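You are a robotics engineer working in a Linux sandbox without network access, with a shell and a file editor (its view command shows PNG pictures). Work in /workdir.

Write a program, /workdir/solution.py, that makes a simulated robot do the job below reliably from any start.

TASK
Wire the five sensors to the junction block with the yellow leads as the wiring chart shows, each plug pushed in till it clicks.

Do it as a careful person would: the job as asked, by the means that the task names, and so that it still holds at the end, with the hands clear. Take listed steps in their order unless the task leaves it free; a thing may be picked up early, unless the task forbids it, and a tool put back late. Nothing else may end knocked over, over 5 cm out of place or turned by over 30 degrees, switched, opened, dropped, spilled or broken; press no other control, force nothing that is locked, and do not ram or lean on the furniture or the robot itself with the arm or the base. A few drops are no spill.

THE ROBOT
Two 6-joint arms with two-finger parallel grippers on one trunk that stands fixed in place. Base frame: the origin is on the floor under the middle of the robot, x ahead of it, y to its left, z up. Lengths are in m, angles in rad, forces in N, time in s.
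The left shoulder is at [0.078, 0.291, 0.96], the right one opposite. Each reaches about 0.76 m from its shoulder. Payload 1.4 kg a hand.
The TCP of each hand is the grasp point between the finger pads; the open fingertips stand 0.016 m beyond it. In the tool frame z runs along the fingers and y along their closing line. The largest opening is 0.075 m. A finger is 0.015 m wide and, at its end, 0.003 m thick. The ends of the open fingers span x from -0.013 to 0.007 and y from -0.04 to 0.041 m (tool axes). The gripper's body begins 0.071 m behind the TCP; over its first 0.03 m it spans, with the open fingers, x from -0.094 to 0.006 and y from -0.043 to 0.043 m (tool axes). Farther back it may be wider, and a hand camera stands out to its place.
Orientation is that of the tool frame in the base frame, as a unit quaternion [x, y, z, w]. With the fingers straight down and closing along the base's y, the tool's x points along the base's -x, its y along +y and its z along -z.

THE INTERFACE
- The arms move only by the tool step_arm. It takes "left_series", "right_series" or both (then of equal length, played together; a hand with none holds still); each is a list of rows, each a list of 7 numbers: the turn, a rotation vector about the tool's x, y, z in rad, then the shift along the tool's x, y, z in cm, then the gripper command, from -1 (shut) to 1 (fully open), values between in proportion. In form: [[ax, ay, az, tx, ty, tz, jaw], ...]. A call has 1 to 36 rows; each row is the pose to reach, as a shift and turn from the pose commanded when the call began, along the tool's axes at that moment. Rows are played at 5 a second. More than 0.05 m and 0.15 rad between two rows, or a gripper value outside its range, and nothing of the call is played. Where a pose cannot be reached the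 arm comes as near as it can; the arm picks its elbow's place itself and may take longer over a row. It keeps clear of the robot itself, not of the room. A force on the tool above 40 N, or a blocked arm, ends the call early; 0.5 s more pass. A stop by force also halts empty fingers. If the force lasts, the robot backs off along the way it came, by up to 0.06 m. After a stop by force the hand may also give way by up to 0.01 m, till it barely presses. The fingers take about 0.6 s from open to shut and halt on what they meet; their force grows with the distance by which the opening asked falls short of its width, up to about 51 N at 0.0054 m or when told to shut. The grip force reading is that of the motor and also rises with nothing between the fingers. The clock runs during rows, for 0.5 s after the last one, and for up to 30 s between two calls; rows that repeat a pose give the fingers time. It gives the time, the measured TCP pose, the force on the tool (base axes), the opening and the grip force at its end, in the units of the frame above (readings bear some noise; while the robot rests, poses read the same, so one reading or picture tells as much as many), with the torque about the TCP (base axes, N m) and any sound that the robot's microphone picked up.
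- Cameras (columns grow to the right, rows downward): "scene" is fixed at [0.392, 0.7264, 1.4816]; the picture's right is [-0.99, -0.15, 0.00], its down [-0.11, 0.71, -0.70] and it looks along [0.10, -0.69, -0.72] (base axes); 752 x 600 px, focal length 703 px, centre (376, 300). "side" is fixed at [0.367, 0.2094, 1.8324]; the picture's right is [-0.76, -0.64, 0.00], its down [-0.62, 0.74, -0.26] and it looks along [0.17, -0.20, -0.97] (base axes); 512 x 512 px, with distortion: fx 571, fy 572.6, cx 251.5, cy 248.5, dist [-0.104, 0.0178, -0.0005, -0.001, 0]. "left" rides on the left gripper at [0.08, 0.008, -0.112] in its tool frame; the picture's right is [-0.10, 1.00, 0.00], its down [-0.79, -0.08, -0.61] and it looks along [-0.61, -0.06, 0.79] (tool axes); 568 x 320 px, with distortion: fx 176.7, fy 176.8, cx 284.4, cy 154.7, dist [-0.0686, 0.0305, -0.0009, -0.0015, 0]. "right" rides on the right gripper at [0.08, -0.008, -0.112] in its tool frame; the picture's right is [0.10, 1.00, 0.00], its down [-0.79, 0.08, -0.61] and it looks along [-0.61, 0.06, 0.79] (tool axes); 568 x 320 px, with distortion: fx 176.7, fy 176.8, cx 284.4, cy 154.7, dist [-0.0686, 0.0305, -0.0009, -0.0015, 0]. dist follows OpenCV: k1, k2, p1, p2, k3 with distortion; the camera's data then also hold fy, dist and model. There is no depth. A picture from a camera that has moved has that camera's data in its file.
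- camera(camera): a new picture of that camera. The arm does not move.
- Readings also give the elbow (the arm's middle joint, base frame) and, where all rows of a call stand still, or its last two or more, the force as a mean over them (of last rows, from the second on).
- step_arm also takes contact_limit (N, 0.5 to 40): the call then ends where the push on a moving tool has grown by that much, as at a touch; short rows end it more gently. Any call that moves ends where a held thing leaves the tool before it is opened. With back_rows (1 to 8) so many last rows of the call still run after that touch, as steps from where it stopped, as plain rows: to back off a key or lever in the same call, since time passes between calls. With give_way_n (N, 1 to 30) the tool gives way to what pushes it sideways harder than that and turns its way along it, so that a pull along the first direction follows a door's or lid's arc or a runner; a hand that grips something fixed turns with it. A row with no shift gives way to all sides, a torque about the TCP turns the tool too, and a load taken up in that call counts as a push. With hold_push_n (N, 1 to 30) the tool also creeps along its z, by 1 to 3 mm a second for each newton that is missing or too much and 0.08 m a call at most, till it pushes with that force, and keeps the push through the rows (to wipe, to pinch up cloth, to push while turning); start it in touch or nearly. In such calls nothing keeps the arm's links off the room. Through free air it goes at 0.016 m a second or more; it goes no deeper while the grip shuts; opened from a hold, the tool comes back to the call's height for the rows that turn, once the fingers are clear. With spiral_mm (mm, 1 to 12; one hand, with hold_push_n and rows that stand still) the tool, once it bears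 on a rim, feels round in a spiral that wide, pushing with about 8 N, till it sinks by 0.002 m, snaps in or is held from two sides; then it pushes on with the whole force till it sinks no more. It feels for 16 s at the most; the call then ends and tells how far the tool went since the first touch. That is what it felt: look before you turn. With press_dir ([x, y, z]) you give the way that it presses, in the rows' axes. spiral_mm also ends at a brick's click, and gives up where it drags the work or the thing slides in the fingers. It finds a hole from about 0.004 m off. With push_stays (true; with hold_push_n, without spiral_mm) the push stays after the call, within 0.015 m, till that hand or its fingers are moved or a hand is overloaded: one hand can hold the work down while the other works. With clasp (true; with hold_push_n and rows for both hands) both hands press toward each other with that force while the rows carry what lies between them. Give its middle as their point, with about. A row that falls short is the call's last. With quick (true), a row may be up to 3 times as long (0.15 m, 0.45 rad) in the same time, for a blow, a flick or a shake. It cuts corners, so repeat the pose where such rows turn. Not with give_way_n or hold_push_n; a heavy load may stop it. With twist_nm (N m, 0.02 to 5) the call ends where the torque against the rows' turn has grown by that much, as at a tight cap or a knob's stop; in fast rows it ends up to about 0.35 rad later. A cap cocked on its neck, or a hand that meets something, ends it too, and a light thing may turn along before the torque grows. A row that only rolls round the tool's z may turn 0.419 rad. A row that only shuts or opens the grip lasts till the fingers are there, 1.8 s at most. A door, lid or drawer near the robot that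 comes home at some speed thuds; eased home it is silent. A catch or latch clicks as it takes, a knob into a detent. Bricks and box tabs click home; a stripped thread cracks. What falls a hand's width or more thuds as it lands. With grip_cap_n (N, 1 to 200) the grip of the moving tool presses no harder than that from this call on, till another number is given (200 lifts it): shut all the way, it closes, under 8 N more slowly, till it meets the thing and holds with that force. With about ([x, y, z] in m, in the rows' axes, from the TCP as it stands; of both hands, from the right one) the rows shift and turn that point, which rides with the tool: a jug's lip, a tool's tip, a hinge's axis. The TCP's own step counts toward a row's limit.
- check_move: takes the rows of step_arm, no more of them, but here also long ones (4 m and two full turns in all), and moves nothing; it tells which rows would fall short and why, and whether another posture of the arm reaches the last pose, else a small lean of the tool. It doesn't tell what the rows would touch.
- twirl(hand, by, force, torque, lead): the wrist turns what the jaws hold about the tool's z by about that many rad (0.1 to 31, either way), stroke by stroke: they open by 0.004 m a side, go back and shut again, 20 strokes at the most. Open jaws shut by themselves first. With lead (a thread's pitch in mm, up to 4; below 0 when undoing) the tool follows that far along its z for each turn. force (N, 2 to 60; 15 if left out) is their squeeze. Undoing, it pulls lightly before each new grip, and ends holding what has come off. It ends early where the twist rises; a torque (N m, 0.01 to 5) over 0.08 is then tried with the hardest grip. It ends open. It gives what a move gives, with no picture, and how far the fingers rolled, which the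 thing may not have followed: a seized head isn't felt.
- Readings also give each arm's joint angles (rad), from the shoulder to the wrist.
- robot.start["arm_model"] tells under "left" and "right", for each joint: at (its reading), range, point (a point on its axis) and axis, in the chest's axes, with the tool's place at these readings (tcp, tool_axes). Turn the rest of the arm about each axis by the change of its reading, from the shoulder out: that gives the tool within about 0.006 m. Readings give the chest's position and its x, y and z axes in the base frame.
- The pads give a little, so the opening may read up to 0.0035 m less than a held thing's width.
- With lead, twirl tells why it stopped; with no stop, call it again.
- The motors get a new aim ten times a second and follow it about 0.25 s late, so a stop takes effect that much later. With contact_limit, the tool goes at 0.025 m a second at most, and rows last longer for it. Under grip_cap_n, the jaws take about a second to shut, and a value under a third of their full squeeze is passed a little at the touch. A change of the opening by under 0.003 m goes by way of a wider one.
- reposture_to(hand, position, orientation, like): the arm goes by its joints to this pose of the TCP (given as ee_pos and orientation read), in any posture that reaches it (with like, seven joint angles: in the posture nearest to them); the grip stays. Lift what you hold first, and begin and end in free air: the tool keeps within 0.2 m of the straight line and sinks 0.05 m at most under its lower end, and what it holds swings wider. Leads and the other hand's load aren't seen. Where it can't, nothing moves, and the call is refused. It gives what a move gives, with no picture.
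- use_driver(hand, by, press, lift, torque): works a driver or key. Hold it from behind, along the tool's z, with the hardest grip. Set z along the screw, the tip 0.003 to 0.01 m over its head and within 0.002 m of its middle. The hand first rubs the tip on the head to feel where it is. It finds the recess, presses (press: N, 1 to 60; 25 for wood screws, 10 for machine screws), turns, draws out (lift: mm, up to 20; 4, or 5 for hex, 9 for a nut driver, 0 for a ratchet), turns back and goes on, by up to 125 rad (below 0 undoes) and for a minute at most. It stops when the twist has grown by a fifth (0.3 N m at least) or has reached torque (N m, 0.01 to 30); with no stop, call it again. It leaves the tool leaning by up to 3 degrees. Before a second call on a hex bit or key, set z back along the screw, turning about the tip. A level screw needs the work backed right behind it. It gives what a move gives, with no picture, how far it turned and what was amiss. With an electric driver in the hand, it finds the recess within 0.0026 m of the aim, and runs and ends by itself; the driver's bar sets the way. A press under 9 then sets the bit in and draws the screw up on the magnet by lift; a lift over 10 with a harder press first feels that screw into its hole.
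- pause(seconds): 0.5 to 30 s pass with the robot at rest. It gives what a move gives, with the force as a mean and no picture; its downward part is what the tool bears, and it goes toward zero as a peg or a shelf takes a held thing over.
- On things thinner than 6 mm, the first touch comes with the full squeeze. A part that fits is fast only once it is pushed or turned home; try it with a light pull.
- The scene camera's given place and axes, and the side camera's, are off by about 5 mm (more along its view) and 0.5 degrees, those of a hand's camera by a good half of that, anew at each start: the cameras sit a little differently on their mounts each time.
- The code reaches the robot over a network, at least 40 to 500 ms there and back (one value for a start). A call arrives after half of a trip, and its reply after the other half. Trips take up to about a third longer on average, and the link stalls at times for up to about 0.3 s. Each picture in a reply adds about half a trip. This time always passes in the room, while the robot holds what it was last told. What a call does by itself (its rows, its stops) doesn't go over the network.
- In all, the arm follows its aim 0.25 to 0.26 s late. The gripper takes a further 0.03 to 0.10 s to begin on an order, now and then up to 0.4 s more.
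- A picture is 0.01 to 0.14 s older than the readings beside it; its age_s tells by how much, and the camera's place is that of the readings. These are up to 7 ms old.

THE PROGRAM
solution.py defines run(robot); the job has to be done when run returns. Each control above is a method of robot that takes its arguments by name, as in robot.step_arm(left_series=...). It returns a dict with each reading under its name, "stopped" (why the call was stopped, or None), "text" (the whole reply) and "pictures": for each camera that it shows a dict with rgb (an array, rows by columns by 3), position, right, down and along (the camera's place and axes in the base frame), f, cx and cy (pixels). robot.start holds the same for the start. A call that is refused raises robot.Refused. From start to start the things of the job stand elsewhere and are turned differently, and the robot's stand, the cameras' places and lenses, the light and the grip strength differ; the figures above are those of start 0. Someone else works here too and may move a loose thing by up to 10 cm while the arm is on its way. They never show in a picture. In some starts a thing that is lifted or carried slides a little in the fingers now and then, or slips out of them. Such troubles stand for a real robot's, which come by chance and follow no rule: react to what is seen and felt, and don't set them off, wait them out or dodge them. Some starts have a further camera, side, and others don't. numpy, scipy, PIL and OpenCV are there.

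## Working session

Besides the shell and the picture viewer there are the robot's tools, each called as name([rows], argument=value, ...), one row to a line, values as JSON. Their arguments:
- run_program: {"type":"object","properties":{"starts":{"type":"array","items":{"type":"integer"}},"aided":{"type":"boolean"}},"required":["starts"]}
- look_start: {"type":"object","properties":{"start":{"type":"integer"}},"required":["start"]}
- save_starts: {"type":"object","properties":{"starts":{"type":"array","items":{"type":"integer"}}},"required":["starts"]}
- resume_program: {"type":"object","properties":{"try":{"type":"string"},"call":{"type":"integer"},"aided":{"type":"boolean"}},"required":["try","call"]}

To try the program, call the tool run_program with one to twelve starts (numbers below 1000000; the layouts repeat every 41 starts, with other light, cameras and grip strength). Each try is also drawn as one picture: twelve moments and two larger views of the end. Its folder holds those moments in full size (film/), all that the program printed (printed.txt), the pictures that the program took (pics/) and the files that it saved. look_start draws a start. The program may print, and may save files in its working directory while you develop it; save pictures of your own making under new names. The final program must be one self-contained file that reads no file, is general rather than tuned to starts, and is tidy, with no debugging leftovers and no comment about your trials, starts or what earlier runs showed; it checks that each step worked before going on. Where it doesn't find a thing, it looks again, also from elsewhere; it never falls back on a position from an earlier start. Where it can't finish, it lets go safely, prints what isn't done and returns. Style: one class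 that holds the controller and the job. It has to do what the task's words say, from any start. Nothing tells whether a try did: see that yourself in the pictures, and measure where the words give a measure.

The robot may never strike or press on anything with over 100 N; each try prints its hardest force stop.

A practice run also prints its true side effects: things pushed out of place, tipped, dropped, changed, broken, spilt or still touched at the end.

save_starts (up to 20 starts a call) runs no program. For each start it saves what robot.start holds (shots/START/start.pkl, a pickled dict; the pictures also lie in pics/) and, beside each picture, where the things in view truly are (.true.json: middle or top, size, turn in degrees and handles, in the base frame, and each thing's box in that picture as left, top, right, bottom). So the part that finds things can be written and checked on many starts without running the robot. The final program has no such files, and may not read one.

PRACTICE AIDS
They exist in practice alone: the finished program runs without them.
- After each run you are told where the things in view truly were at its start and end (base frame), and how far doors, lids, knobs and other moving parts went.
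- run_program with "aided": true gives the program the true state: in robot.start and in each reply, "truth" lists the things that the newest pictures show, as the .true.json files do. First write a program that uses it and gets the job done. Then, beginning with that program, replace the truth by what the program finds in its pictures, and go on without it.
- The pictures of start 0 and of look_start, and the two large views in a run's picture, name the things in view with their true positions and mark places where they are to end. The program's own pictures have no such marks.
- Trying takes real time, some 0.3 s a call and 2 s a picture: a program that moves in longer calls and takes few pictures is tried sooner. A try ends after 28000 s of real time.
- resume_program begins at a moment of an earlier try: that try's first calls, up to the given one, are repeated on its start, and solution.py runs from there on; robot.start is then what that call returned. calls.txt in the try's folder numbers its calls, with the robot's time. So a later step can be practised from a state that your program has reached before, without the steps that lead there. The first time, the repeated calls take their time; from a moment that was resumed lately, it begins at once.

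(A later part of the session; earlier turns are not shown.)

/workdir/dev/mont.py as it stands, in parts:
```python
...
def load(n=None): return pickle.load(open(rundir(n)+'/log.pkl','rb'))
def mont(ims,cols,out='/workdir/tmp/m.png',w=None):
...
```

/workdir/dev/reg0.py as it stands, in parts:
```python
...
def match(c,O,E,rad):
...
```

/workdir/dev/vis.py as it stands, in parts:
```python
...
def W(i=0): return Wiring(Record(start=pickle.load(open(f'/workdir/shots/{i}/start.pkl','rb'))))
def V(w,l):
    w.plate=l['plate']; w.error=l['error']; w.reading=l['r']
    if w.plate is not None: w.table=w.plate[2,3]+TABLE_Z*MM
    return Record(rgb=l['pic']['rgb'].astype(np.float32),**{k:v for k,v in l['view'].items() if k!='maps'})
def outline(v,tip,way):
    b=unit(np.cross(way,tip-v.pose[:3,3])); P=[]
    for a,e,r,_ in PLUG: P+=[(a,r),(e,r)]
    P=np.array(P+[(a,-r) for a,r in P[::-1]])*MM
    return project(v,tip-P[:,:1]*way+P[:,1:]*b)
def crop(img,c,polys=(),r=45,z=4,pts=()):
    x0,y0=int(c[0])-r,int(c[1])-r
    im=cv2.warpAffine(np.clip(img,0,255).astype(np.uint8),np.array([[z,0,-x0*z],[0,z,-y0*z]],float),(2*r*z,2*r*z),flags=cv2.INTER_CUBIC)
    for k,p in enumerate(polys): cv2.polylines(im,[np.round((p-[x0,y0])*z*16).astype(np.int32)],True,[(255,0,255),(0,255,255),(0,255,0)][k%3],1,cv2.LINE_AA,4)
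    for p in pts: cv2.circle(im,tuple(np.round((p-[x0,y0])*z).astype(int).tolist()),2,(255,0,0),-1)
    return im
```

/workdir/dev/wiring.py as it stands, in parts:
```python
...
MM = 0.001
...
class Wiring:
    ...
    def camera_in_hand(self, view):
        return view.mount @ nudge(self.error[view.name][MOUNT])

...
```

```bash
cd /workdir && cat src/70_job.py; cat dev/lab.py; cat dev/ed.py
```

```text
    # ----------------------------------------------------------------------- the job

    def calibrate(self, hand, views, aside):
        """Look at the plate from three poses; True if the arm's errors have become known."""
        side = HANDS[hand]
        out = max(0.0, 0.33 - self.plate[0, 3])
        for place, z, x in (((out, (aside + 0.02) * side, 0.14), (0.3, 0, -1), (-1, 0, 0)),
                            ((out / 2, aside * side, 0.09), (0.3, 0.1 * side, -1), (0, side, 0)),
                            ((out, aside * side, 0.12), (0.7, -0.3 * side, -1), (-1, 0, 0))):
            self.travel(hand, pose(axes(z, x), apply(self.plate, place)), 0.1)
            views.append(self.look(hand))
            self.p('calibrate', hand, views[-1].fixed, np.round(views[-1].support))  #DEV
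        self.stretch(hand)
        done = sum(view.fixed for view in views) >= 2 and self.fix_fingers(views)
        self.park(hand)
        return done

    def stretch(self, hand):
        """Look at the plate's far end, which shows how the arm sags at full stretch."""
        foot = self.links[hand].foot
        out = unit((apply(self.plate, [0, -0.3 * HANDS[hand], 0]) - foot) * [1, 1, 0])
        place = (foot + 0.68 * out) * [1, 1, 0] + (self.plate[2, 3] + 0.08) * UP
        self.travel(hand, pose(axes(0.5 * out - UP, -out), place), 0.1)
        self.look(hand)
        self.p('stretch', hand, self.log[-1]['view']['fixed'], np.round(self.log[-1]['view']['support']))  #DEV

    def look_ahead(self, hand):
        """A view from a hand held high before the robot."""
        self.play(hand, [np.array([0, -0.1, 0.15, 0.9, 0, 0])] * 2)
        view = self.look(hand, fix=False)
        self.park(hand)
        return view

    def prepare(self):
        """Find the plate, calibrate the arms and cameras on it and read the chart.

        Gives what could not be found, or None.
        """
        start = {name: self.view_of(name, picture)
                 for name, picture in self.robot.start["pictures"].items()}
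        views = {hand: [start[hand]] for hand in HANDS}
        for hand in HANDS:
            self.relax(hand)
            self.park(hand)
            views[hand].append(self.look(hand, fix=False))
        fixed = [self.look(name) for name in ("scene", "side") if name in start]
        if not any(map(self.find_plate, itertools.chain(fixed, map(self.look_ahead, HANDS)))):
            return "the junction block"
        for view in fixed:
            found = self.register(view, np.diag([0.008, 0.008, 0.012] + [0.012] * 3) ** 2)
            if found:
                view.pose = self.cameras[view.name] = view.pose @ nudge(found[0])
                self.empty[view.name] = self.above_sockets(view)
        if not all(any(self.calibrate(hand, views[hand], aside) for aside in (0.14, 0.2, 0.1))
                   for hand in HANDS):
            return "the block and the fingertips in the hands' cameras"
        views = fixed + [view for hand in HANDS for view in views[hand] if view.fixed]
        if self.read_chart(views) or self.read_chart(
                views + [view for hand in HANDS for view in self.look_from(hand, 0.8, [0.1])]):
            return None
        return "the wiring chart"

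    def open_spots(self, plug, height):
        """Spots on the table beside the plate that a plug's lead is long enough for."""
        spots = apply(self.plate, [(x, y, TABLE_Z * MM + height) for x in (0.085, 0.11, 0.14, 0.17)
                                   for y in np.arange(-0.38, 0.43, 0.04)])
        return spots[distance(spots, plug.other) < LEAD * (0.88 if plug.tied else 1.2)]

    def plan_place(self, hand, style, plug, socket):
        """A clear place where a hand can lay a plug so that it can be taken to its socket.

        With no style of grip, the plug hangs from the hand by its lead.
        """
        plain, hung = self.styles("plug")[0], style is None
        style = plain if hung else Record(**{
            **vars(style), "lean": 0, "yaw": np.pi * round(style.yaw / np.pi),
            "tilt": np.clip(style.tilt, -0.5, 0.4)})
        places = [Record(waist=spot, way=turn(angle * UP) @ self.plate[:3, 0])
                  for spot in self.open_spots(plug, PLUG_RADIUS)
                  for angle in np.radians(np.arange(75, 286, 15))]
        held = self.grip_pose(places[0], plain)[1]
        able = [other for other in HANDS if self.plan_pivot(other, held, socket)]
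        for place, clutter in zip(places, self.clutter(self.layout.views, places)):
            place.goal = self.grip_pose(place, style)[0]
            tangle = self.tangle(place.goal) + self.tangle(self.grip_pose(place, plain)[0])
            place.cost = (4 * distance(place.waist, plug.waist) + 10 * clutter + 0.4 * tangle
                          - 0.3 * place.way @ (plug.way + unit(place.waist - plug.other)))
        best = None
        for place in sorted(places, key=lambda place: place.cost):
            if best and best.cost < place.cost:
                break
            tool = self.hanging(hand, held, place.waist, HOIST) if hung else place.goal
            if able and self.room(hand, tool) > 0.004:
                grips = [self.grip_pose(Record(waist=place.waist, way=turn(a * UP) @ place.way),
                                        plain)[0] for a in (0.3, -0.3)]
                room = max(min(self.room(other, grip) for grip in grips) for other in able)
                place.cost += 60 * max(0.005 - room, 0)
                best = place if not best or place.cost < best.cost else best
        return best

    def remote(self, plug, pushed=0.0):
        """Whether a plug, if its cable pushed it on by so much, lies too far out for a grip."""
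        plug = Record(waist=plug.waist + pushed * plug.way, way=plug.way)
        square = [style for style in self.styles("shift") if abs(np.sin(style.yaw)) < 0.3]
        return self.on_plate(plug.waist)[0] > 0.15 and not any(
            self.plan_grip(hand, plug, square) for hand in HANDS)

    def plug_in(self, plug, socket, tries):
        """Take a lying plug to its socket. None if there is no way to, else whether it clicked."""
        options = []
        for hand in HANDS:
            style = self.plan_grip(hand, plug, self.styles("plug"))
            plan = style and self.plan_pivot(hand, self.grip_pose(plug, style)[1], socket)
            if plan:
                across = max(0, -HANDS[hand] * self.mouth(socket)[1])
                options.append((style.cost + plan.cost + 3 * across, hand, style))
        if not options:
            return None
        _, hand, style = sorted(options)[tries // 4 % len(options)]
        self.p('PLUG', socket, self.on_plate(plug.waist), plug.way, (hand, style.yaw, style.tilt, style.lean))  #DEV
        held = self.pick(hand, plug, style)
        if not held:
            return False
        self.report(hand, held, 'lifted')  #DEV
        held, height = self.see_held([self.look(hand)], held), 0.02
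        self.report(hand, held, 'seen')  #DEV
        plan = self.plan_pivot(hand, held, socket)
        self.p('pivot plan', plan and (int(plan.wall), plan.azimuth, plan.angle))  #DEV
        well = held.match > 0.14 and abs(distance(held.tip, held.pinch) - GRIP) < 0.006
        if plan and well and self.lift(hand, plug):
            upright, height = self.pivot(hand, held, plan), CRUISE
            held = upright or self.turned(held, plan.angle)
            if upright and self.seat(hand, upright, socket):
                self.let_go(hand)
                self.wall_misses /= 2
                self.moved(plug, self.mouth(socket))
                return True
            self.wall_misses[plan.wall] += 1
        self.put_aside(hand, held, style, plug, socket, height)
        return False

    def put_aside(self, hand, held, style, plug, socket, height):
        """Lay down a plug that did not go in, ready for another try."""
        place = self.plan_place(hand, style, plug, socket)
        goal = place.goal if place else self.grip_pose(plug, style)[0]
        self.p('ASIDE', self.on_plate(goal[:3, 3]), self.opening(hand))  #DEV
        self.moved(plug, self.lay_down(hand, held, goal, height))

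    def lift(self, hand, plug):
        """Lift a plug toward its lead's other end, so that this stays put; True if it came up."""
        tool, lead = self.tool(hand), plug.other - plug.waist
        if self.tangle(tool):
            return self.get_clear(hand, plug.other)
        slack = 0.1 * ramp(np.linalg.norm(lead), 0.3, 0.45)
        self.travel(hand, shifted(tool, 0.14 * UP + slack * unit(lead)), -np.inf)
        return self.holds_plug(hand)

    def shift(self, plug, socket, tries):
        """Take a plug to a better place. None if there is no way to, else whether it was done."""
        styles = {hand: self.plan_grip(hand, plug, self.styles("shift", tries)) for hand in HANDS}
        for hand in sorted((hand for hand in HANDS if styles[hand]), key=lambda h: styles[h].cost):
            place = self.plan_place(hand, styles[hand], plug, socket)
            if place:
                self.p('SHIFT', self.on_plate(plug.waist), hand, styles[hand], self.on_plate(place.waist), place.way)  #DEV
                held = self.pick(hand, plug, styles[hand])
                if held:
                    self.moved(plug, self.lay_down(hand, held, place.goal, 0.02))
                return bool(held)
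        return None

    def hanging(self, hand, held, spot, height):
        """The pose at this height from which a held plug's lead hangs down over a spot."""
        out = unit((spot - self.links[hand].foot) * [1, 1, 0])
        for pitch in np.linspace(1, 0, 6):
            rotation = axes(out * np.cos(pitch) - UP * np.sin(pitch), -out - UP)
            tool = pose(rotation, spot + height * UP + rotation @ held.way * [0.1, 0.1, 0])
            if self.room(hand, tool) > 0.005:
                break
        return tool

    def hoist(self, hand, held, plug, spot):
        """Raise a lead by one end till the plug at its other end hangs free, and set that down."""
        self.p('hoist', self.on_plate(spot))  #DEV
        if not self.get_clear(hand, spot):
            return False
        top, low = (self.hanging(hand, held, spot, height) for height in (HOIST, 0.7 * HOIST))
        if not self.feel(hand, [self.tool(hand, q) for q in self.route(hand, top, -np.inf)]):
            return False
        self.look('scene', tag='top')  #DEV
        self.travel(hand, low)
        self.look('scene', tag='down')  #DEV
        self.moved(plug, spot)
        return True

    def rehang(self, plug, socket, tries):
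        """Move a plug by hanging it from its mate. None if there is no way to, else if it went."""
        mate = plug.mate
        if plug.tied or not mate:
            return mate and self.replug(plug, socket)
        styles = {hand: self.plan_grip(hand, mate, self.styles("shift", tries)) for hand in HANDS}
        for hand in sorted((hand for hand in HANDS if styles[hand]), key=lambda h: styles[h].cost):
            place = self.plan_place(hand, None, plug, socket)
            if place:
                self.p('REHANG', self.on_plate(plug.waist), repr(hand), self.on_plate(mate.waist))  #DEV
                held = self.pick(hand, mate, styles[hand])
                if not held:
                    return False
                done, mate.other = self.hoist(hand, held, plug, place.waist), plug.waist
                self.put_aside(hand, held, styles[hand], mate, self.wiring[socket], 0.02)
                return done
        return None

    def replug(self, plug, socket):
        """Hang a plug from its seated mate, which comes out of its socket for that time."""
        mate = plug.mate
        grip = self.plan_regrip(mate.socket, self.mouth(socket))
        place = grip and self.plan_place(grip[0], None, plug, socket)
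        if not place:
            return None
        hand, held, _ = grip
        self.at_mouth = mate.waist; self.p('REPLUG', self.on_plate(plug.waist), repr(hand), mate.socket)  #DEV
        if not (self.regrip(*grip) and self.draw_out(*grip)):
            self.tugged.add(mate.socket)
            self.let_go(hand)
            return False
        self.seated.remove(mate.socket)
        self.sounds = []
        done = self.hoist(hand, held, plug, place.waist)
        self.report(hand, held, 'drawn')  #DEV
        if self.seat(hand, held, mate.socket):
            self.let_go(hand)
        else:
            mate.way, mate.other = -self.plate[:3, 0], plug.waist
            self.put_aside(hand, held, self.styles("plug")[0], mate, mate.socket, CRUISE)
        return done

    def plan_drag(self, hand, plug, spot, styles):
        """The pose to which to pull a spot of a plug's cable, so that it follows into the open."""
        places = []
        for waist in self.open_spots(plug, CABLE_RADIUS):
            way = unit((plug.waist - waist) * [1, 1, 0])
            pull = distance(plug.waist, waist) - spot.length
            end = self.on_plate(waist + spot.length * way)
            if pull > 0.03:
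                places.append(Record(waist=waist, way=way, cost=abs(end[0] - 0.11) + 0.25 * pull))
        for place in sorted(places, key=lambda place: place.cost)[:12]:
            style = self.plan_grip(hand, place, styles)
            if style:
                return self.grip_pose(place, style)[0]
        return None

    def drag(self, plug, _, tries):
        """Pull a plug out by its cable. None if there is no way to, else whether it was done."""
        line = plug.line.points
        spots = [Record(waist=line[k], way=unit(line[k - 1] - line[k + 1]),
                        length=distance(line[k], plug.waist), missed=0)
                 for k in range(2 + tries % 3, len(line) - 1, 3)]
        if plug.line.cost > 14:
            return None
        costs = self.clutter(self.layout.views, spots) + [2 * spot.length for spot in spots]
        for index, hand in itertools.product(np.argsort(costs), HANDS):
            style = self.plan_grip(hand, spots[index], self.styles("cable"))
            goal = style and self.plan_drag(hand, plug, spots[index], [
                other for other in self.styles("cable") if abs(other.yaw - style.yaw) < 1.6])
            if goal is not None:
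                self.p('DRAG', self.on_plate(plug.waist), hand, style, self.on_plate(spots[index].waist), self.on_plate(goal[:3, 3]))  #DEV
                held = self.pick_cable(hand, spots[index], style)
                if held:
                    place = self.lay_down(hand, held, goal, -0.01)
                    self.moved(plug, place + spots[index].length * unit(plug.waist - place))
                return bool(held)
        return None

    def next_sensor(self, plugs):
        """The sensor to wire next if these plugs are to go in in turn.

        On each side the inner sensors come first, and the sides alternate so that the loops of
        the finished leads leave the most plugs in the open.
        """
        plain = self.styles("plug")[0]
        grips = [self.grip_pose(plug, plain)[0] for plug in plugs]
        sensors = sorted(set(SENSORS) - self.seated, key=lambda s: abs(SOCKETS[s, 1]))
        orders = [order for order in itertools.permutations(sensors) if all(
            SOCKETS[a, 1] / SOCKETS[b, 1] < 1 for a, b in itertools.combinations(order, 2))]
        return min(orders, key=lambda order: sum(
            self.tangle(grip, order[:k // 2]) for k, grip in enumerate(grips)))[0]

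    @staticmethod
    def mate_of(end, guess):
        """An end's mate, or in the guessed place a stand-in for one that isn't seen."""
        return end.mate or Record(waist=guess, way=np.zeros(3), socket=None, real=False, mate=end,
                                  other=end.waist, tied=end.socket is not None)

    def next_plugs(self):
        """The plugs that may go in next, each with its socket.

        A begun lead is finished first. Then follows a lead with a hidden end, the lead that was
        moved last, for it lies on top, or else the one nearest to the block.
        """
        plugs = [end for end in self.layout.ends if end.real and end.socket is None]
        begun = [(end, self.wiring[end.socket]) for end in self.layout.ends
                 if end.socket is not None]
        if begun or not plugs:
            ends = [(self.mate_of(end, self.mouth(socket)), socket) for end, socket in begun]
            return [end for end in ends if end[0].socket is None]
        plugs.sort(key=lambda plug: (not plug.mate) * np.sign(plug.doubt - 5)
                   + np.sum(np.abs(self.on_plate([plug.waist, plug.other])) @ [1, 0.25, 0])
                   + 10 * distance([plug.waist, plug.other], self.handled).min(initial=0.05))
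        first, sensor = plugs[0], self.next_sensor(plugs)
        lead = sorted((first, self.mate_of(first, first.waist - LEAD * first.way)),
                      key=lambda plug: plug.waist[1] * SOCKETS[sensor, 1])
        return list(zip(lead, (self.wiring[sensor], sensor)))

    def steps_before(self, plug, last, tries):
        """What should be done to a plug before anything more of its lead is plugged in."""
        if not plug.real:
            return [self.rehang] if plug.tied or tries < 6 else []
        if plug.tied:
            # Where it is unclear which plug ends a begun lead, laying it apart helps to tell.
            unclear = plug.mate.margin < 4 - tries / 4
            return [self.shift, self.rehang][tries > 1:] if unclear else []
        if tries < 6 and self.remote(plug):
            return [self.rehang]
        return [self.shift] if tries < 6 and last and self.remote(plug, pushed=0.12) else []

    def advance(self, tries, failures):
        """Do one step toward the next click; True if it worked. Failures change the order."""
        ends = self.next_plugs()[::-1 if failures // 6 % 2 else 1]
        first = (None, None, self.shift, self.rehang, self.drag)[failures % 5]
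        order = sorted((self.plug_in, self.shift, self.rehang, self.drag),
                       key=lambda step: step != first)
        steps = [(step, end) for end in ends
                 for step in self.steps_before(end[0], end is ends[-1], tries)]
        steps += [(step, end) for end in ends if end[0].real for step in order]
        for step, (plug, socket) in steps:
            done = step(plug, socket, tries)
            if done is not None:
                return done
        return False

    def plug_all(self):
        """Plug in lead after lead, for as long as that makes headway; True once all are in."""
        tries, failures, most = 0, 0, len(self.seated)
        views = self.inspect()
        while tries < 24 and len(self.seated) < len(SOCKETS):
            self.survey(views, closely=failures > 1)
            failures = 0 if self.layout and self.advance(tries, failures) else failures + 1
            views = self.inspect()
            tries = 0 if len(self.seated) > most else tries + 1
            most = max(most, len(self.seated))
        return len(self.seated) == len(SOCKETS)

    def wire(self):
        """Plug in all leads, and push home again what may have been tugged at meanwhile."""
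        rounds = 0
        while self.plug_all() and self.tugged and rounds < 3:
            for socket in sorted(self.tugged, key=lambda s: SOCKETS[s, 1]):
                self.press_again(socket)
            rounds += 1

    def withdraw(self):
        """Put down what the hands still hold, and park them."""
        for hand in HANDS:
            if self.plate is not None and not self.parked(hand):
                self.relax(hand)
                if self.jaw[hand] <= PINCH:
                    tool = self.tool(hand)
                    self.glide(hand, shifted(tool, (self.table + 0.02 - tool[2, 3]) * UP),
                               contact_limit=15)
                self.let_go(hand)
            self.park(hand)

    def work(self):
        """Do the job, and say what is left of it."""
        try:
            missing = self.prepare()
            if missing:
                print(f"Could not make out {missing}.")
            else:
                self.free_leads()
                self.wire()
        except self.robot.Refused as refusal:
            print(f"The robot refused a move: {refusal}")
            with contextlib.suppress(self.robot.Refused):
                self.withdraw()
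        left = [name for socket, name in enumerate(NAMES) if socket not in self.seated]
        print(f"Not plugged in: {', '.join(left)}." if left else "All five sensors are wired.")


def run(robot):
    Wiring(robot).work()
import sys, pickle, os, time
sys.path.insert(0,'/workdir/dev')
from wiring import *
np.set_printoptions(precision=4,suppress=True,linewidth=170)
def true_plate(P): return pose(np.eye(3),[0.265+0.05*round((P[0,3]-0.265)/0.05),0.04+0.05*round((P[1,3]-0.04)/0.05),0.772])
def upgrade(s):
    if s.layout and len(s.layout.regrets)==len(s.layout.ends):
        s.layout.regrets=np.pad(s.layout.regrets,(0,2),constant_values=34)
        for e in s.layout.ends: e.missed=0
class Lab(Wiring):
    """development wrapper: logs, checkpoints"""
    def __init__(s,robot,state=None):
        s.out=open('out.txt','w',buffering=1); s.log=[]
        if state:
            super().__init__(Record(start=pickle.load(open('/workdir/shots/0/start.pkl','rb')))); s.__dict__.update(pickle.load(open(state,'rb'))); s.robot=robot; s.pattern=s.plug_pattern()
            upgrade(s)
            s.reading.update({k:v for k,v in robot.start.items()})
        else: super().__init__(robot); s.calls=0
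        outer=s
        class R:
            start=robot.start; Refused=robot.Refused
            def __getattr__(_,n):
                f=getattr(robot,n)
                def g(**kw):
                    outer.calls+=1; r=f(**kw)
                    if 'truth' in r: outer.truth=r['truth']
                    if n!='camera':
                        for l in r['text'].split('\n'):
                            if l.strip() and not l.startswith(('left_','right_','chest','clock','left joints','right joints','stops so')): outer.p('   >>',n,l)
                    return r
                return g
        s.robot=R(); s.truth=robot.start.get('truth')
    def p(s,*a): print(f'[{s.calls} {s.reading["clock"]:.0f}s]',' '.join(str(round(x,4) if isinstance(x,float) else x) for x in a).replace('array','').replace('namespace','').replace('np.float64',''),file=s.out)
    def look(s,name,fix=True,tag=''):
        e0=s.tool(name) if name in HANDS else None; v=super().look(name,fix)
        if fix and name in HANDS and (not v.fixed or np.abs(s.err(name,e0)[0]).max()>4): s.p('look',name,v.fixed,np.round(v.support),*s.err(name,e0))
        s.log.append(dict(cam=name,tag=f'{s.calls} {tag}',pic=dict(rgb=v.rgb.astype(np.uint8)),view={k:x for k,x in v.__dict__.items() if k not in('rgb','maps')},plate=s.plate,truth=s.truth,seated=set(s.seated),
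                     tool={h:s.tool(h) for h in HANDS},error={h:s.error[h].copy() for h in HANDS},r={k:x for k,x in s.reading.items() if k not in('pictures','arm_model','truth')}))
        return v
    def inspect(s):
        for h in HANDS: s.park(h)
        s.checkpoint()
        if s.calls>getattr(s,'cap',1700): raise TimeoutError('call cap')
        return super().inspect()
    def sort_out(s,views):
        t=time.time(); lay=super().sort_out(views)
        if lay: s.p('survey',len(views),'sure' if lay.sure else 'UNSURE',s.judge(lay,[l['truth'] for l in s.log[-len(views):] if l['truth']]),f'{time.time()-t:.0f}s')
        else: s.p('survey none')
        return lay
    def judge(s,lay,truths):
        """compare a layout with the truth"""
        P={}
        for k,tr in enumerate(truths):
            s.truth=tr; lead=None; n=0
            for t in tr:
                if t['name']=='sensor lead': lead=np.array(t['centre']); n=0
                if t['name']=='sensor plug':
                    n+=1; c=apply(s.own(),t['centre']); key=next((q for q in P if distance(q,c)<0.004),tuple(c))
                    if P.get(key) is None: P[key]=lead if n<3 else None
        out=[]
        def near(e):
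            c=e.waist+(0.013*UP if e.socket is not None else 0.0055*e.way); q=min(P,key=lambda q:distance(q,c)); return q if distance(q,c)<0.014 else None
        for i,e in enumerate(lay.ends):
            xy='%.0f,%.0f'%tuple(1000*s.on_plate(e.waist)[:2])
            if e.socket is not None: out.append(f'margin {e.margin:.0f}')
            elif e.real and (e.doubt>8 or not e.mate): out.append(f'{xy}:m{e.match:.2f}l{e.line.cost:.0f}'+('' if e.mate else ' single'))
            if P and e.real:
                a=near(e)
                if a is None: out.append(f'FALSE {xy}')
                elif e.mate and near(e.mate) and id(e)<id(e.mate):
                    la,lb=P[a],P[near(e.mate)]
                    if la is not None and lb is not None and distance(la,lb)>0.004: out.append(('NOTE WRONGMATE' if e.tied or e.socket is not None else 'swap')+f' {xy} {e.margin:.0f}')
        return ' '.join(out)
    def checkpoint(s,name=None):
        pickle.dump({k:({a:b for a,b in v.items() if a!='pictures'} if k=='reading' else Record(**{**vars(v),'views':[]}) if k=='layout' and v else v) for k,v in s.__dict__.items() if k not in('out','log','robot')},open(f'state_{s.calls}.pkl','wb')); s.p('CHECKPOINT',name)
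    def save(s): pickle.dump(s.log,open('log.pkl','wb'))
    def tplugs(s): return [t for t in s.truth if t['name']=='sensor plug']
    def tnear(s,p):
        t=min(s.tplugs(),key=lambda t:np.linalg.norm(np.subtract(t['centre'],p))); return np.array(t['centre']),t['tilt'],t['yaw']
    def own(s): return s.plate@np.linalg.inv(true_plate(s.plate))
    def tleads(s):
        L=[]
        for t in s.truth:
            if t['name']=='sensor lead' or (t['name']=='sensor plug' and (not L or len(L[-1])==2)): L.append([])
            if t['name']=='sensor plug': L[-1].append(Record(c=apply(s.own(),t['centre']),tilt=t['tilt']))
        return L
    def report(s,h,held,tag):
        T=s.tool(h); c=held.tip-0.0225*held.way; out=''
        P=[p for l in s.tleads() for p in l if np.linalg.norm(p.c-apply(T,c))<0.02] if s.truth else []
        if P: out=f'err {np.round(1000*(apply(np.linalg.inv(T),P[0].c)-c),1)} tilt {P[0].tilt} at {np.round(1000*s.on_plate(P[0].c),1)}'
        s.p(tag,'est',np.round(held.tip*1000,1),round(np.degrees(np.arctan2(held.way[0],held.way[2]))),round(getattr(held,'match',0),2),'tilt',round(np.degrees(np.arccos(-T[2,:3]@held.way))),out); return held
    def err(s,h,goal):
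        t=s.tool(h); return np.round((t[:3,3]-goal[:3,3])*1000,1),np.round(np.degrees(Rotation.from_matrix(t[:3,:3]@goal[:3,:3].T).as_rotvec()),1)
    def go(s,h,goal,**kw):
        q=s.posture(h,goal)
        if s.margin(h,q)<0: s.p('MARGIN',s.margin(h,q),q)
        return s.play(h,[q],**kw)
def guarded(f,state=None):
    def run(robot):
        w=Lab(robot,state)
        try: f(w)
        except Exception:
            import traceback; w.p(traceback.format_exc()); print(traceback.format_exc())
        w.save()
    return run
def sub(f,a,b):
    f='/workdir/'+(f if '.' in f else __import__('glob').glob(f'src/{f}*',root_dir='/workdir')[0]); s=open(f).read(); assert a in s,(f,a); open(f,'w').write(s.replace(a,b))
def cut(f,a,b,new):
    f='/workdir/'+(f if '.' in f else __import__('glob').glob(f'src/{f}*',root_dir='/workdir')[0]); s=open(f).read(); i=s.index(a); j=s.index(b,i+1) if b else len(s); open(f,'w').write(s[:i]+new+s[j:])
```

```bash
cd /workdir && cat dev/vis.py dev/hv.py dev/lg.sh dev/sm.py dev/pv.py; dev/lg.sh 57_28 325 400 | cut -c1-200
```

```text
import sys; sys.path.insert(0,'/workdir/dev')
from wiring import *; from mont import *; import time
np.set_printoptions(precision=4,suppress=True,linewidth=170)
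def W(i=0): return Wiring(Record(start=pickle.load(open(f'/workdir/shots/{i}/start.pkl','rb'))))
def V(w,l):
    w.plate=l['plate']; w.error=l['error']; w.reading=l['r']
    if w.plate is not None: w.table=w.plate[2,3]+TABLE_Z*MM
    return Record(rgb=l['pic']['rgb'].astype(np.float32),**{k:v for k,v in l['view'].items() if k!='maps'})
def outline(v,tip,way):
    b=unit(np.cross(way,tip-v.pose[:3,3])); P=[]
    for a,e,r,_ in PLUG: P+=[(a,r),(e,r)]
    P=np.array(P+[(a,-r) for a,r in P[::-1]])*MM
    return project(v,tip-P[:,:1]*way+P[:,1:]*b)
def crop(img,c,polys=(),r=45,z=4,pts=()):
    x0,y0=int(c[0])-r,int(c[1])-r
    im=cv2.warpAffine(np.clip(img,0,255).astype(np.uint8),np.array([[z,0,-x0*z],[0,z,-y0*z]],float),(2*r*z,2*r*z),flags=cv2.INTER_CUBIC)
    for k,p in enumerate(polys): cv2.polylines(im,[np.round((p-[x0,y0])*z*16).astype(np.int32)],True,[(255,0,255),(0,255,255),(0,255,0)][k%3],1,cv2.LINE_AA,4)
    for p in pts: cv2.circle(im,tuple(np.round((p-[x0,y0])*z).astype(int).tolist()),2,(255,0,0),-1)
    return im
import sys; sys.path.insert(0,'/workdir/dev')
from vis import *
# hv.py cols radius hand run[:sel]  fixed-camera crops about a hand
ims=[]
for r in sys.argv[4:]:
    r,_,sel=r.partition(':'); L=[l for l in load(r) if l['cam'] not in HANDS]; w=W(0)
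    if sel: L=[l for l in L if int(l['tag'].split()[0]) in eval(sel)]
    for l in L:
        v=V(w,l); c=project(v,apply(l['tool'][sys.argv[3]],[0,0,-0.04]))
        ims.append(lab(crop(v.rgb,c,r=int(sys.argv[2]),z=2),r+' '+l['tag']))
mont(ims,int(sys.argv[1]))
#!/bin/bash
# lg.sh run_start from to
r=$(printf "%03d_start%s" ${1%_*} ${1#*_})
awk -v a=$2 -v b=$3 '{n=substr($1,2)+0; if(n>=a&&n<=b){$2="";print}}' /workdir/runs/$r/out.txt | grep -vE "${4:-CHECKPOINT}" | cut -c1-${5:-140}
# one line per attempt
import sys,re,glob
for d in sorted(glob.glob('/workdir/runs/%03d_start%s'%(int(sys.argv[1]),sys.argv[2] if len(sys.argv)>2 else '*'))):
    print('==',d[-11:]); cur=''
    for l in open(d+'/out.txt'):
        t=l.split(); n=t[0][1:] if t else ''
        if re.search(r'\] (PLUG|SHIFT|DRAG|REHANG|REPLUG)',l):
            if cur: print(cur)
            x=re.findall(r'-?\d*\.\d*',(l+'[').split('[',2)[2])[:2]; h=re.search(r"'(l|r)",l)
            cur=f"{n} {t[2] if t[2][0]=='R' else t[2][0]}{t[3] if t[2]=='PLUG' else ''}{h.group(1) if h else '-'} {float(x[0])*1000:.0f},{float(x[1])*1000:.0f}" if len(x)>1 else l.strip()
        elif ' high ' in l: cur+=' high'
        elif ' shut ' in l: cur+=' o%.1f'%(1000*float(t[3]))
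        elif 'walled est' in l and 'err' in l: cur+=(' U' if 'unw' in l else ' w')
        elif 'touch est' in l and 'err' in l: cur+=' t'+l.split('tilt')[-1].split()[0]
        elif 'snap' in l and 'pop' not in l: cur+=' OK'
        elif re.search('TRAPPED|HALFIN|AGAIN|FREE|freed|FAINT',l): cur+=' '+t[2]
        elif '] CLEAR' in l: cur+=' c'
        elif '] SHED' in l: cur+=' SHED'+t[3][0]
        elif 'UNSEATED' in l: cur+=' UNSEATED'+t[3]
        elif '] press 4 ' in l: cur+=' p'
        elif '] pivot ' in l and 'plan' not in l: cur+=' v'+l.split(']')[1].split('[')[-1].split()[-1] if '[]' not in l else ' v-'
        elif '>>' in l: cur+=' R' if 'out of reach' in l else ' LEFT' if 'left the tool' in l else ' {'+' '.join(t[4:])[:60]+'}'
        elif 'Error' in l or 'NOTE' in l: cur+=' !'+l.strip()[:100]
    print(cur, l.split(']')[0])
import sys; sys.path.insert(0,'/workdir/dev')
from vis import *
# pv.py cols radius run:calls ...   (radius 0 = whole picture)
ims=[]; r0=int(sys.argv[2])
for r in sys.argv[3:]:
    r,_,sel=r.partition(':'); sel=eval(sel)
    for l in load(r):
        if int(l['tag'].split()[0]) in sel: ims.append(lab(crop(l['pic']['rgb'],(285,125),r=r0,z=max(1,135//r0)) if r0 else l['pic']['rgb'],r+' '+l['tag']))
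mont(ims,int(sys.argv[1]))
[325  landed [-2.6 -0.6 -2.4] [-0.5 0.7 0.1] [-5.7 -2.1 2.4]
[326  gentle 0.0132 [-2.2 -0.6 -2.4] [-0.6 0.7 0.1]
[327  shut 0.0123 51.6 [-0.4 0.3 -2.3] [-0.3 0.2 0. ]
[328  lifted est [31.2 -0. 21.9] 70 0 tilt 90
[329  seen est [28.6 -1.6 21.8] 69 0.32 tilt 89
[329  pivot plan (9, 0, 0.28)
[346  pivot 8.4 [17.3 14.3 9.3 6.7 5.9 4.4 2.9 2.6 2. 1.2 -3.5 -3.6] 4.2
[348  flat est [ 7.5 -1.6 41. ] 16 0 tilt 1
[351  walled est [ 7.1 -1.1 37.9] 20 0.14 tilt 5
[355  over est [ 7.1 -1.1 37.9] 20 0.14 tilt 0
[355  again est [12.8 -0.8 37.1] 31 0.2 tilt 11
[364  touch est [12.8 -0.8 37.1] 31 0.2 tilt 0
[365  press 4 [0.3 0.3 1.4] [-0.3 -0.1 6.8]
[366  press 9 [-0.6 1.4 1.3] [-1.3 -1. 10.2]
[367  press 15 [-1.7 2. 0.6] [-1.1 -1.5 15.2]
[368  failed est [12.8 -0.8 37.1] 31 0.2 tilt 0
[369  press 1 [0.8 0.2 1.5] [1.1 0.5 2.5]
[374  over est [12.8 -0.8 37.1] 31 0.2 tilt 0
[374  again est [13.5 -0.5 36.7] 33 0.22 tilt 2
[379  touch est [12.8 -0.8 37.1] 31 0.2 tilt 0
[380  press 4 [-0.3 3.4 1.5] [-0.6 -1.9 4.2]
[381  press 9 [-1. 3.9 1. ] [-0.9 -0.9 7.9]
[382  press 15 [-1.7 4.5 0.7] [-0.2 -0.8 14. ]
[383  failed est [12.8 -0.8 37.1] 31 0.2 tilt 0
[384  press 1 [0.3 3.7 1.9] [-1.1 -0.3 4.4]
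[384  HALFIN
[392  around [-1.9 0.3 -1.4] [-0.2 0.3 0.2] [0.7 0. 0.8]
[393  gripped 0.0 [-1.4 1.1 -1.7] [-0. 0.2 0.2] [ 0.73 -0.59 1.02]
[393  ASIDE [ 0.17 -0.2514 -0.0156] 0.0
```

```bash
cd /workdir && cat > t60.py <<'E'
import sys; sys.path.insert(0,'/workdir/dev')
from vis import *
import re
# overlay logged estimates
run=sys.argv[1]; calls=eval(sys.argv[2])
d='runs/%03d_start%s'%(int(run.split('_')[0]),run.split('_')[1])
est={}
for l in open(d+'/out.txt'):
    m=re.match(r'\[(\d+) .*\] (\w+) est \[([^\]]*)\] (-?\d+)',l)
    if m: est.setdefault(int(m[1]),[]).append((m[2],np.array(m[3].split(),float)*MM,np.radians(float(m[4]))))
w=W(0); ims=[]
for l in load(run):
    n=int(l['tag'].split()[0])
    if n in calls:
        v=V(w,l); v.pose=w.camera_in_hand(v)
        k=min((m for m in est if m>=n),key=lambda m:m-n)
        polys=[outline(v,t,np.array([np.sin(a),0,np.cos(a)])) for _,t,a in est[k]]
        img=255*(v.rgb/255)**0.6
        ims.append(lab(crop(img,(285,125),r=32,z=5),str(n)))
        ims.append(lab(crop(img,(285,125),polys,r=32,z=5),' '.join(e[0] for e in est[k])))
mont(ims,int(sys.argv[3]) if len(sys.argv)>3 else 4)
E
python t60.py 57_28 '[348,351,355,364,368,379]'
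```

```text
(no output)
```

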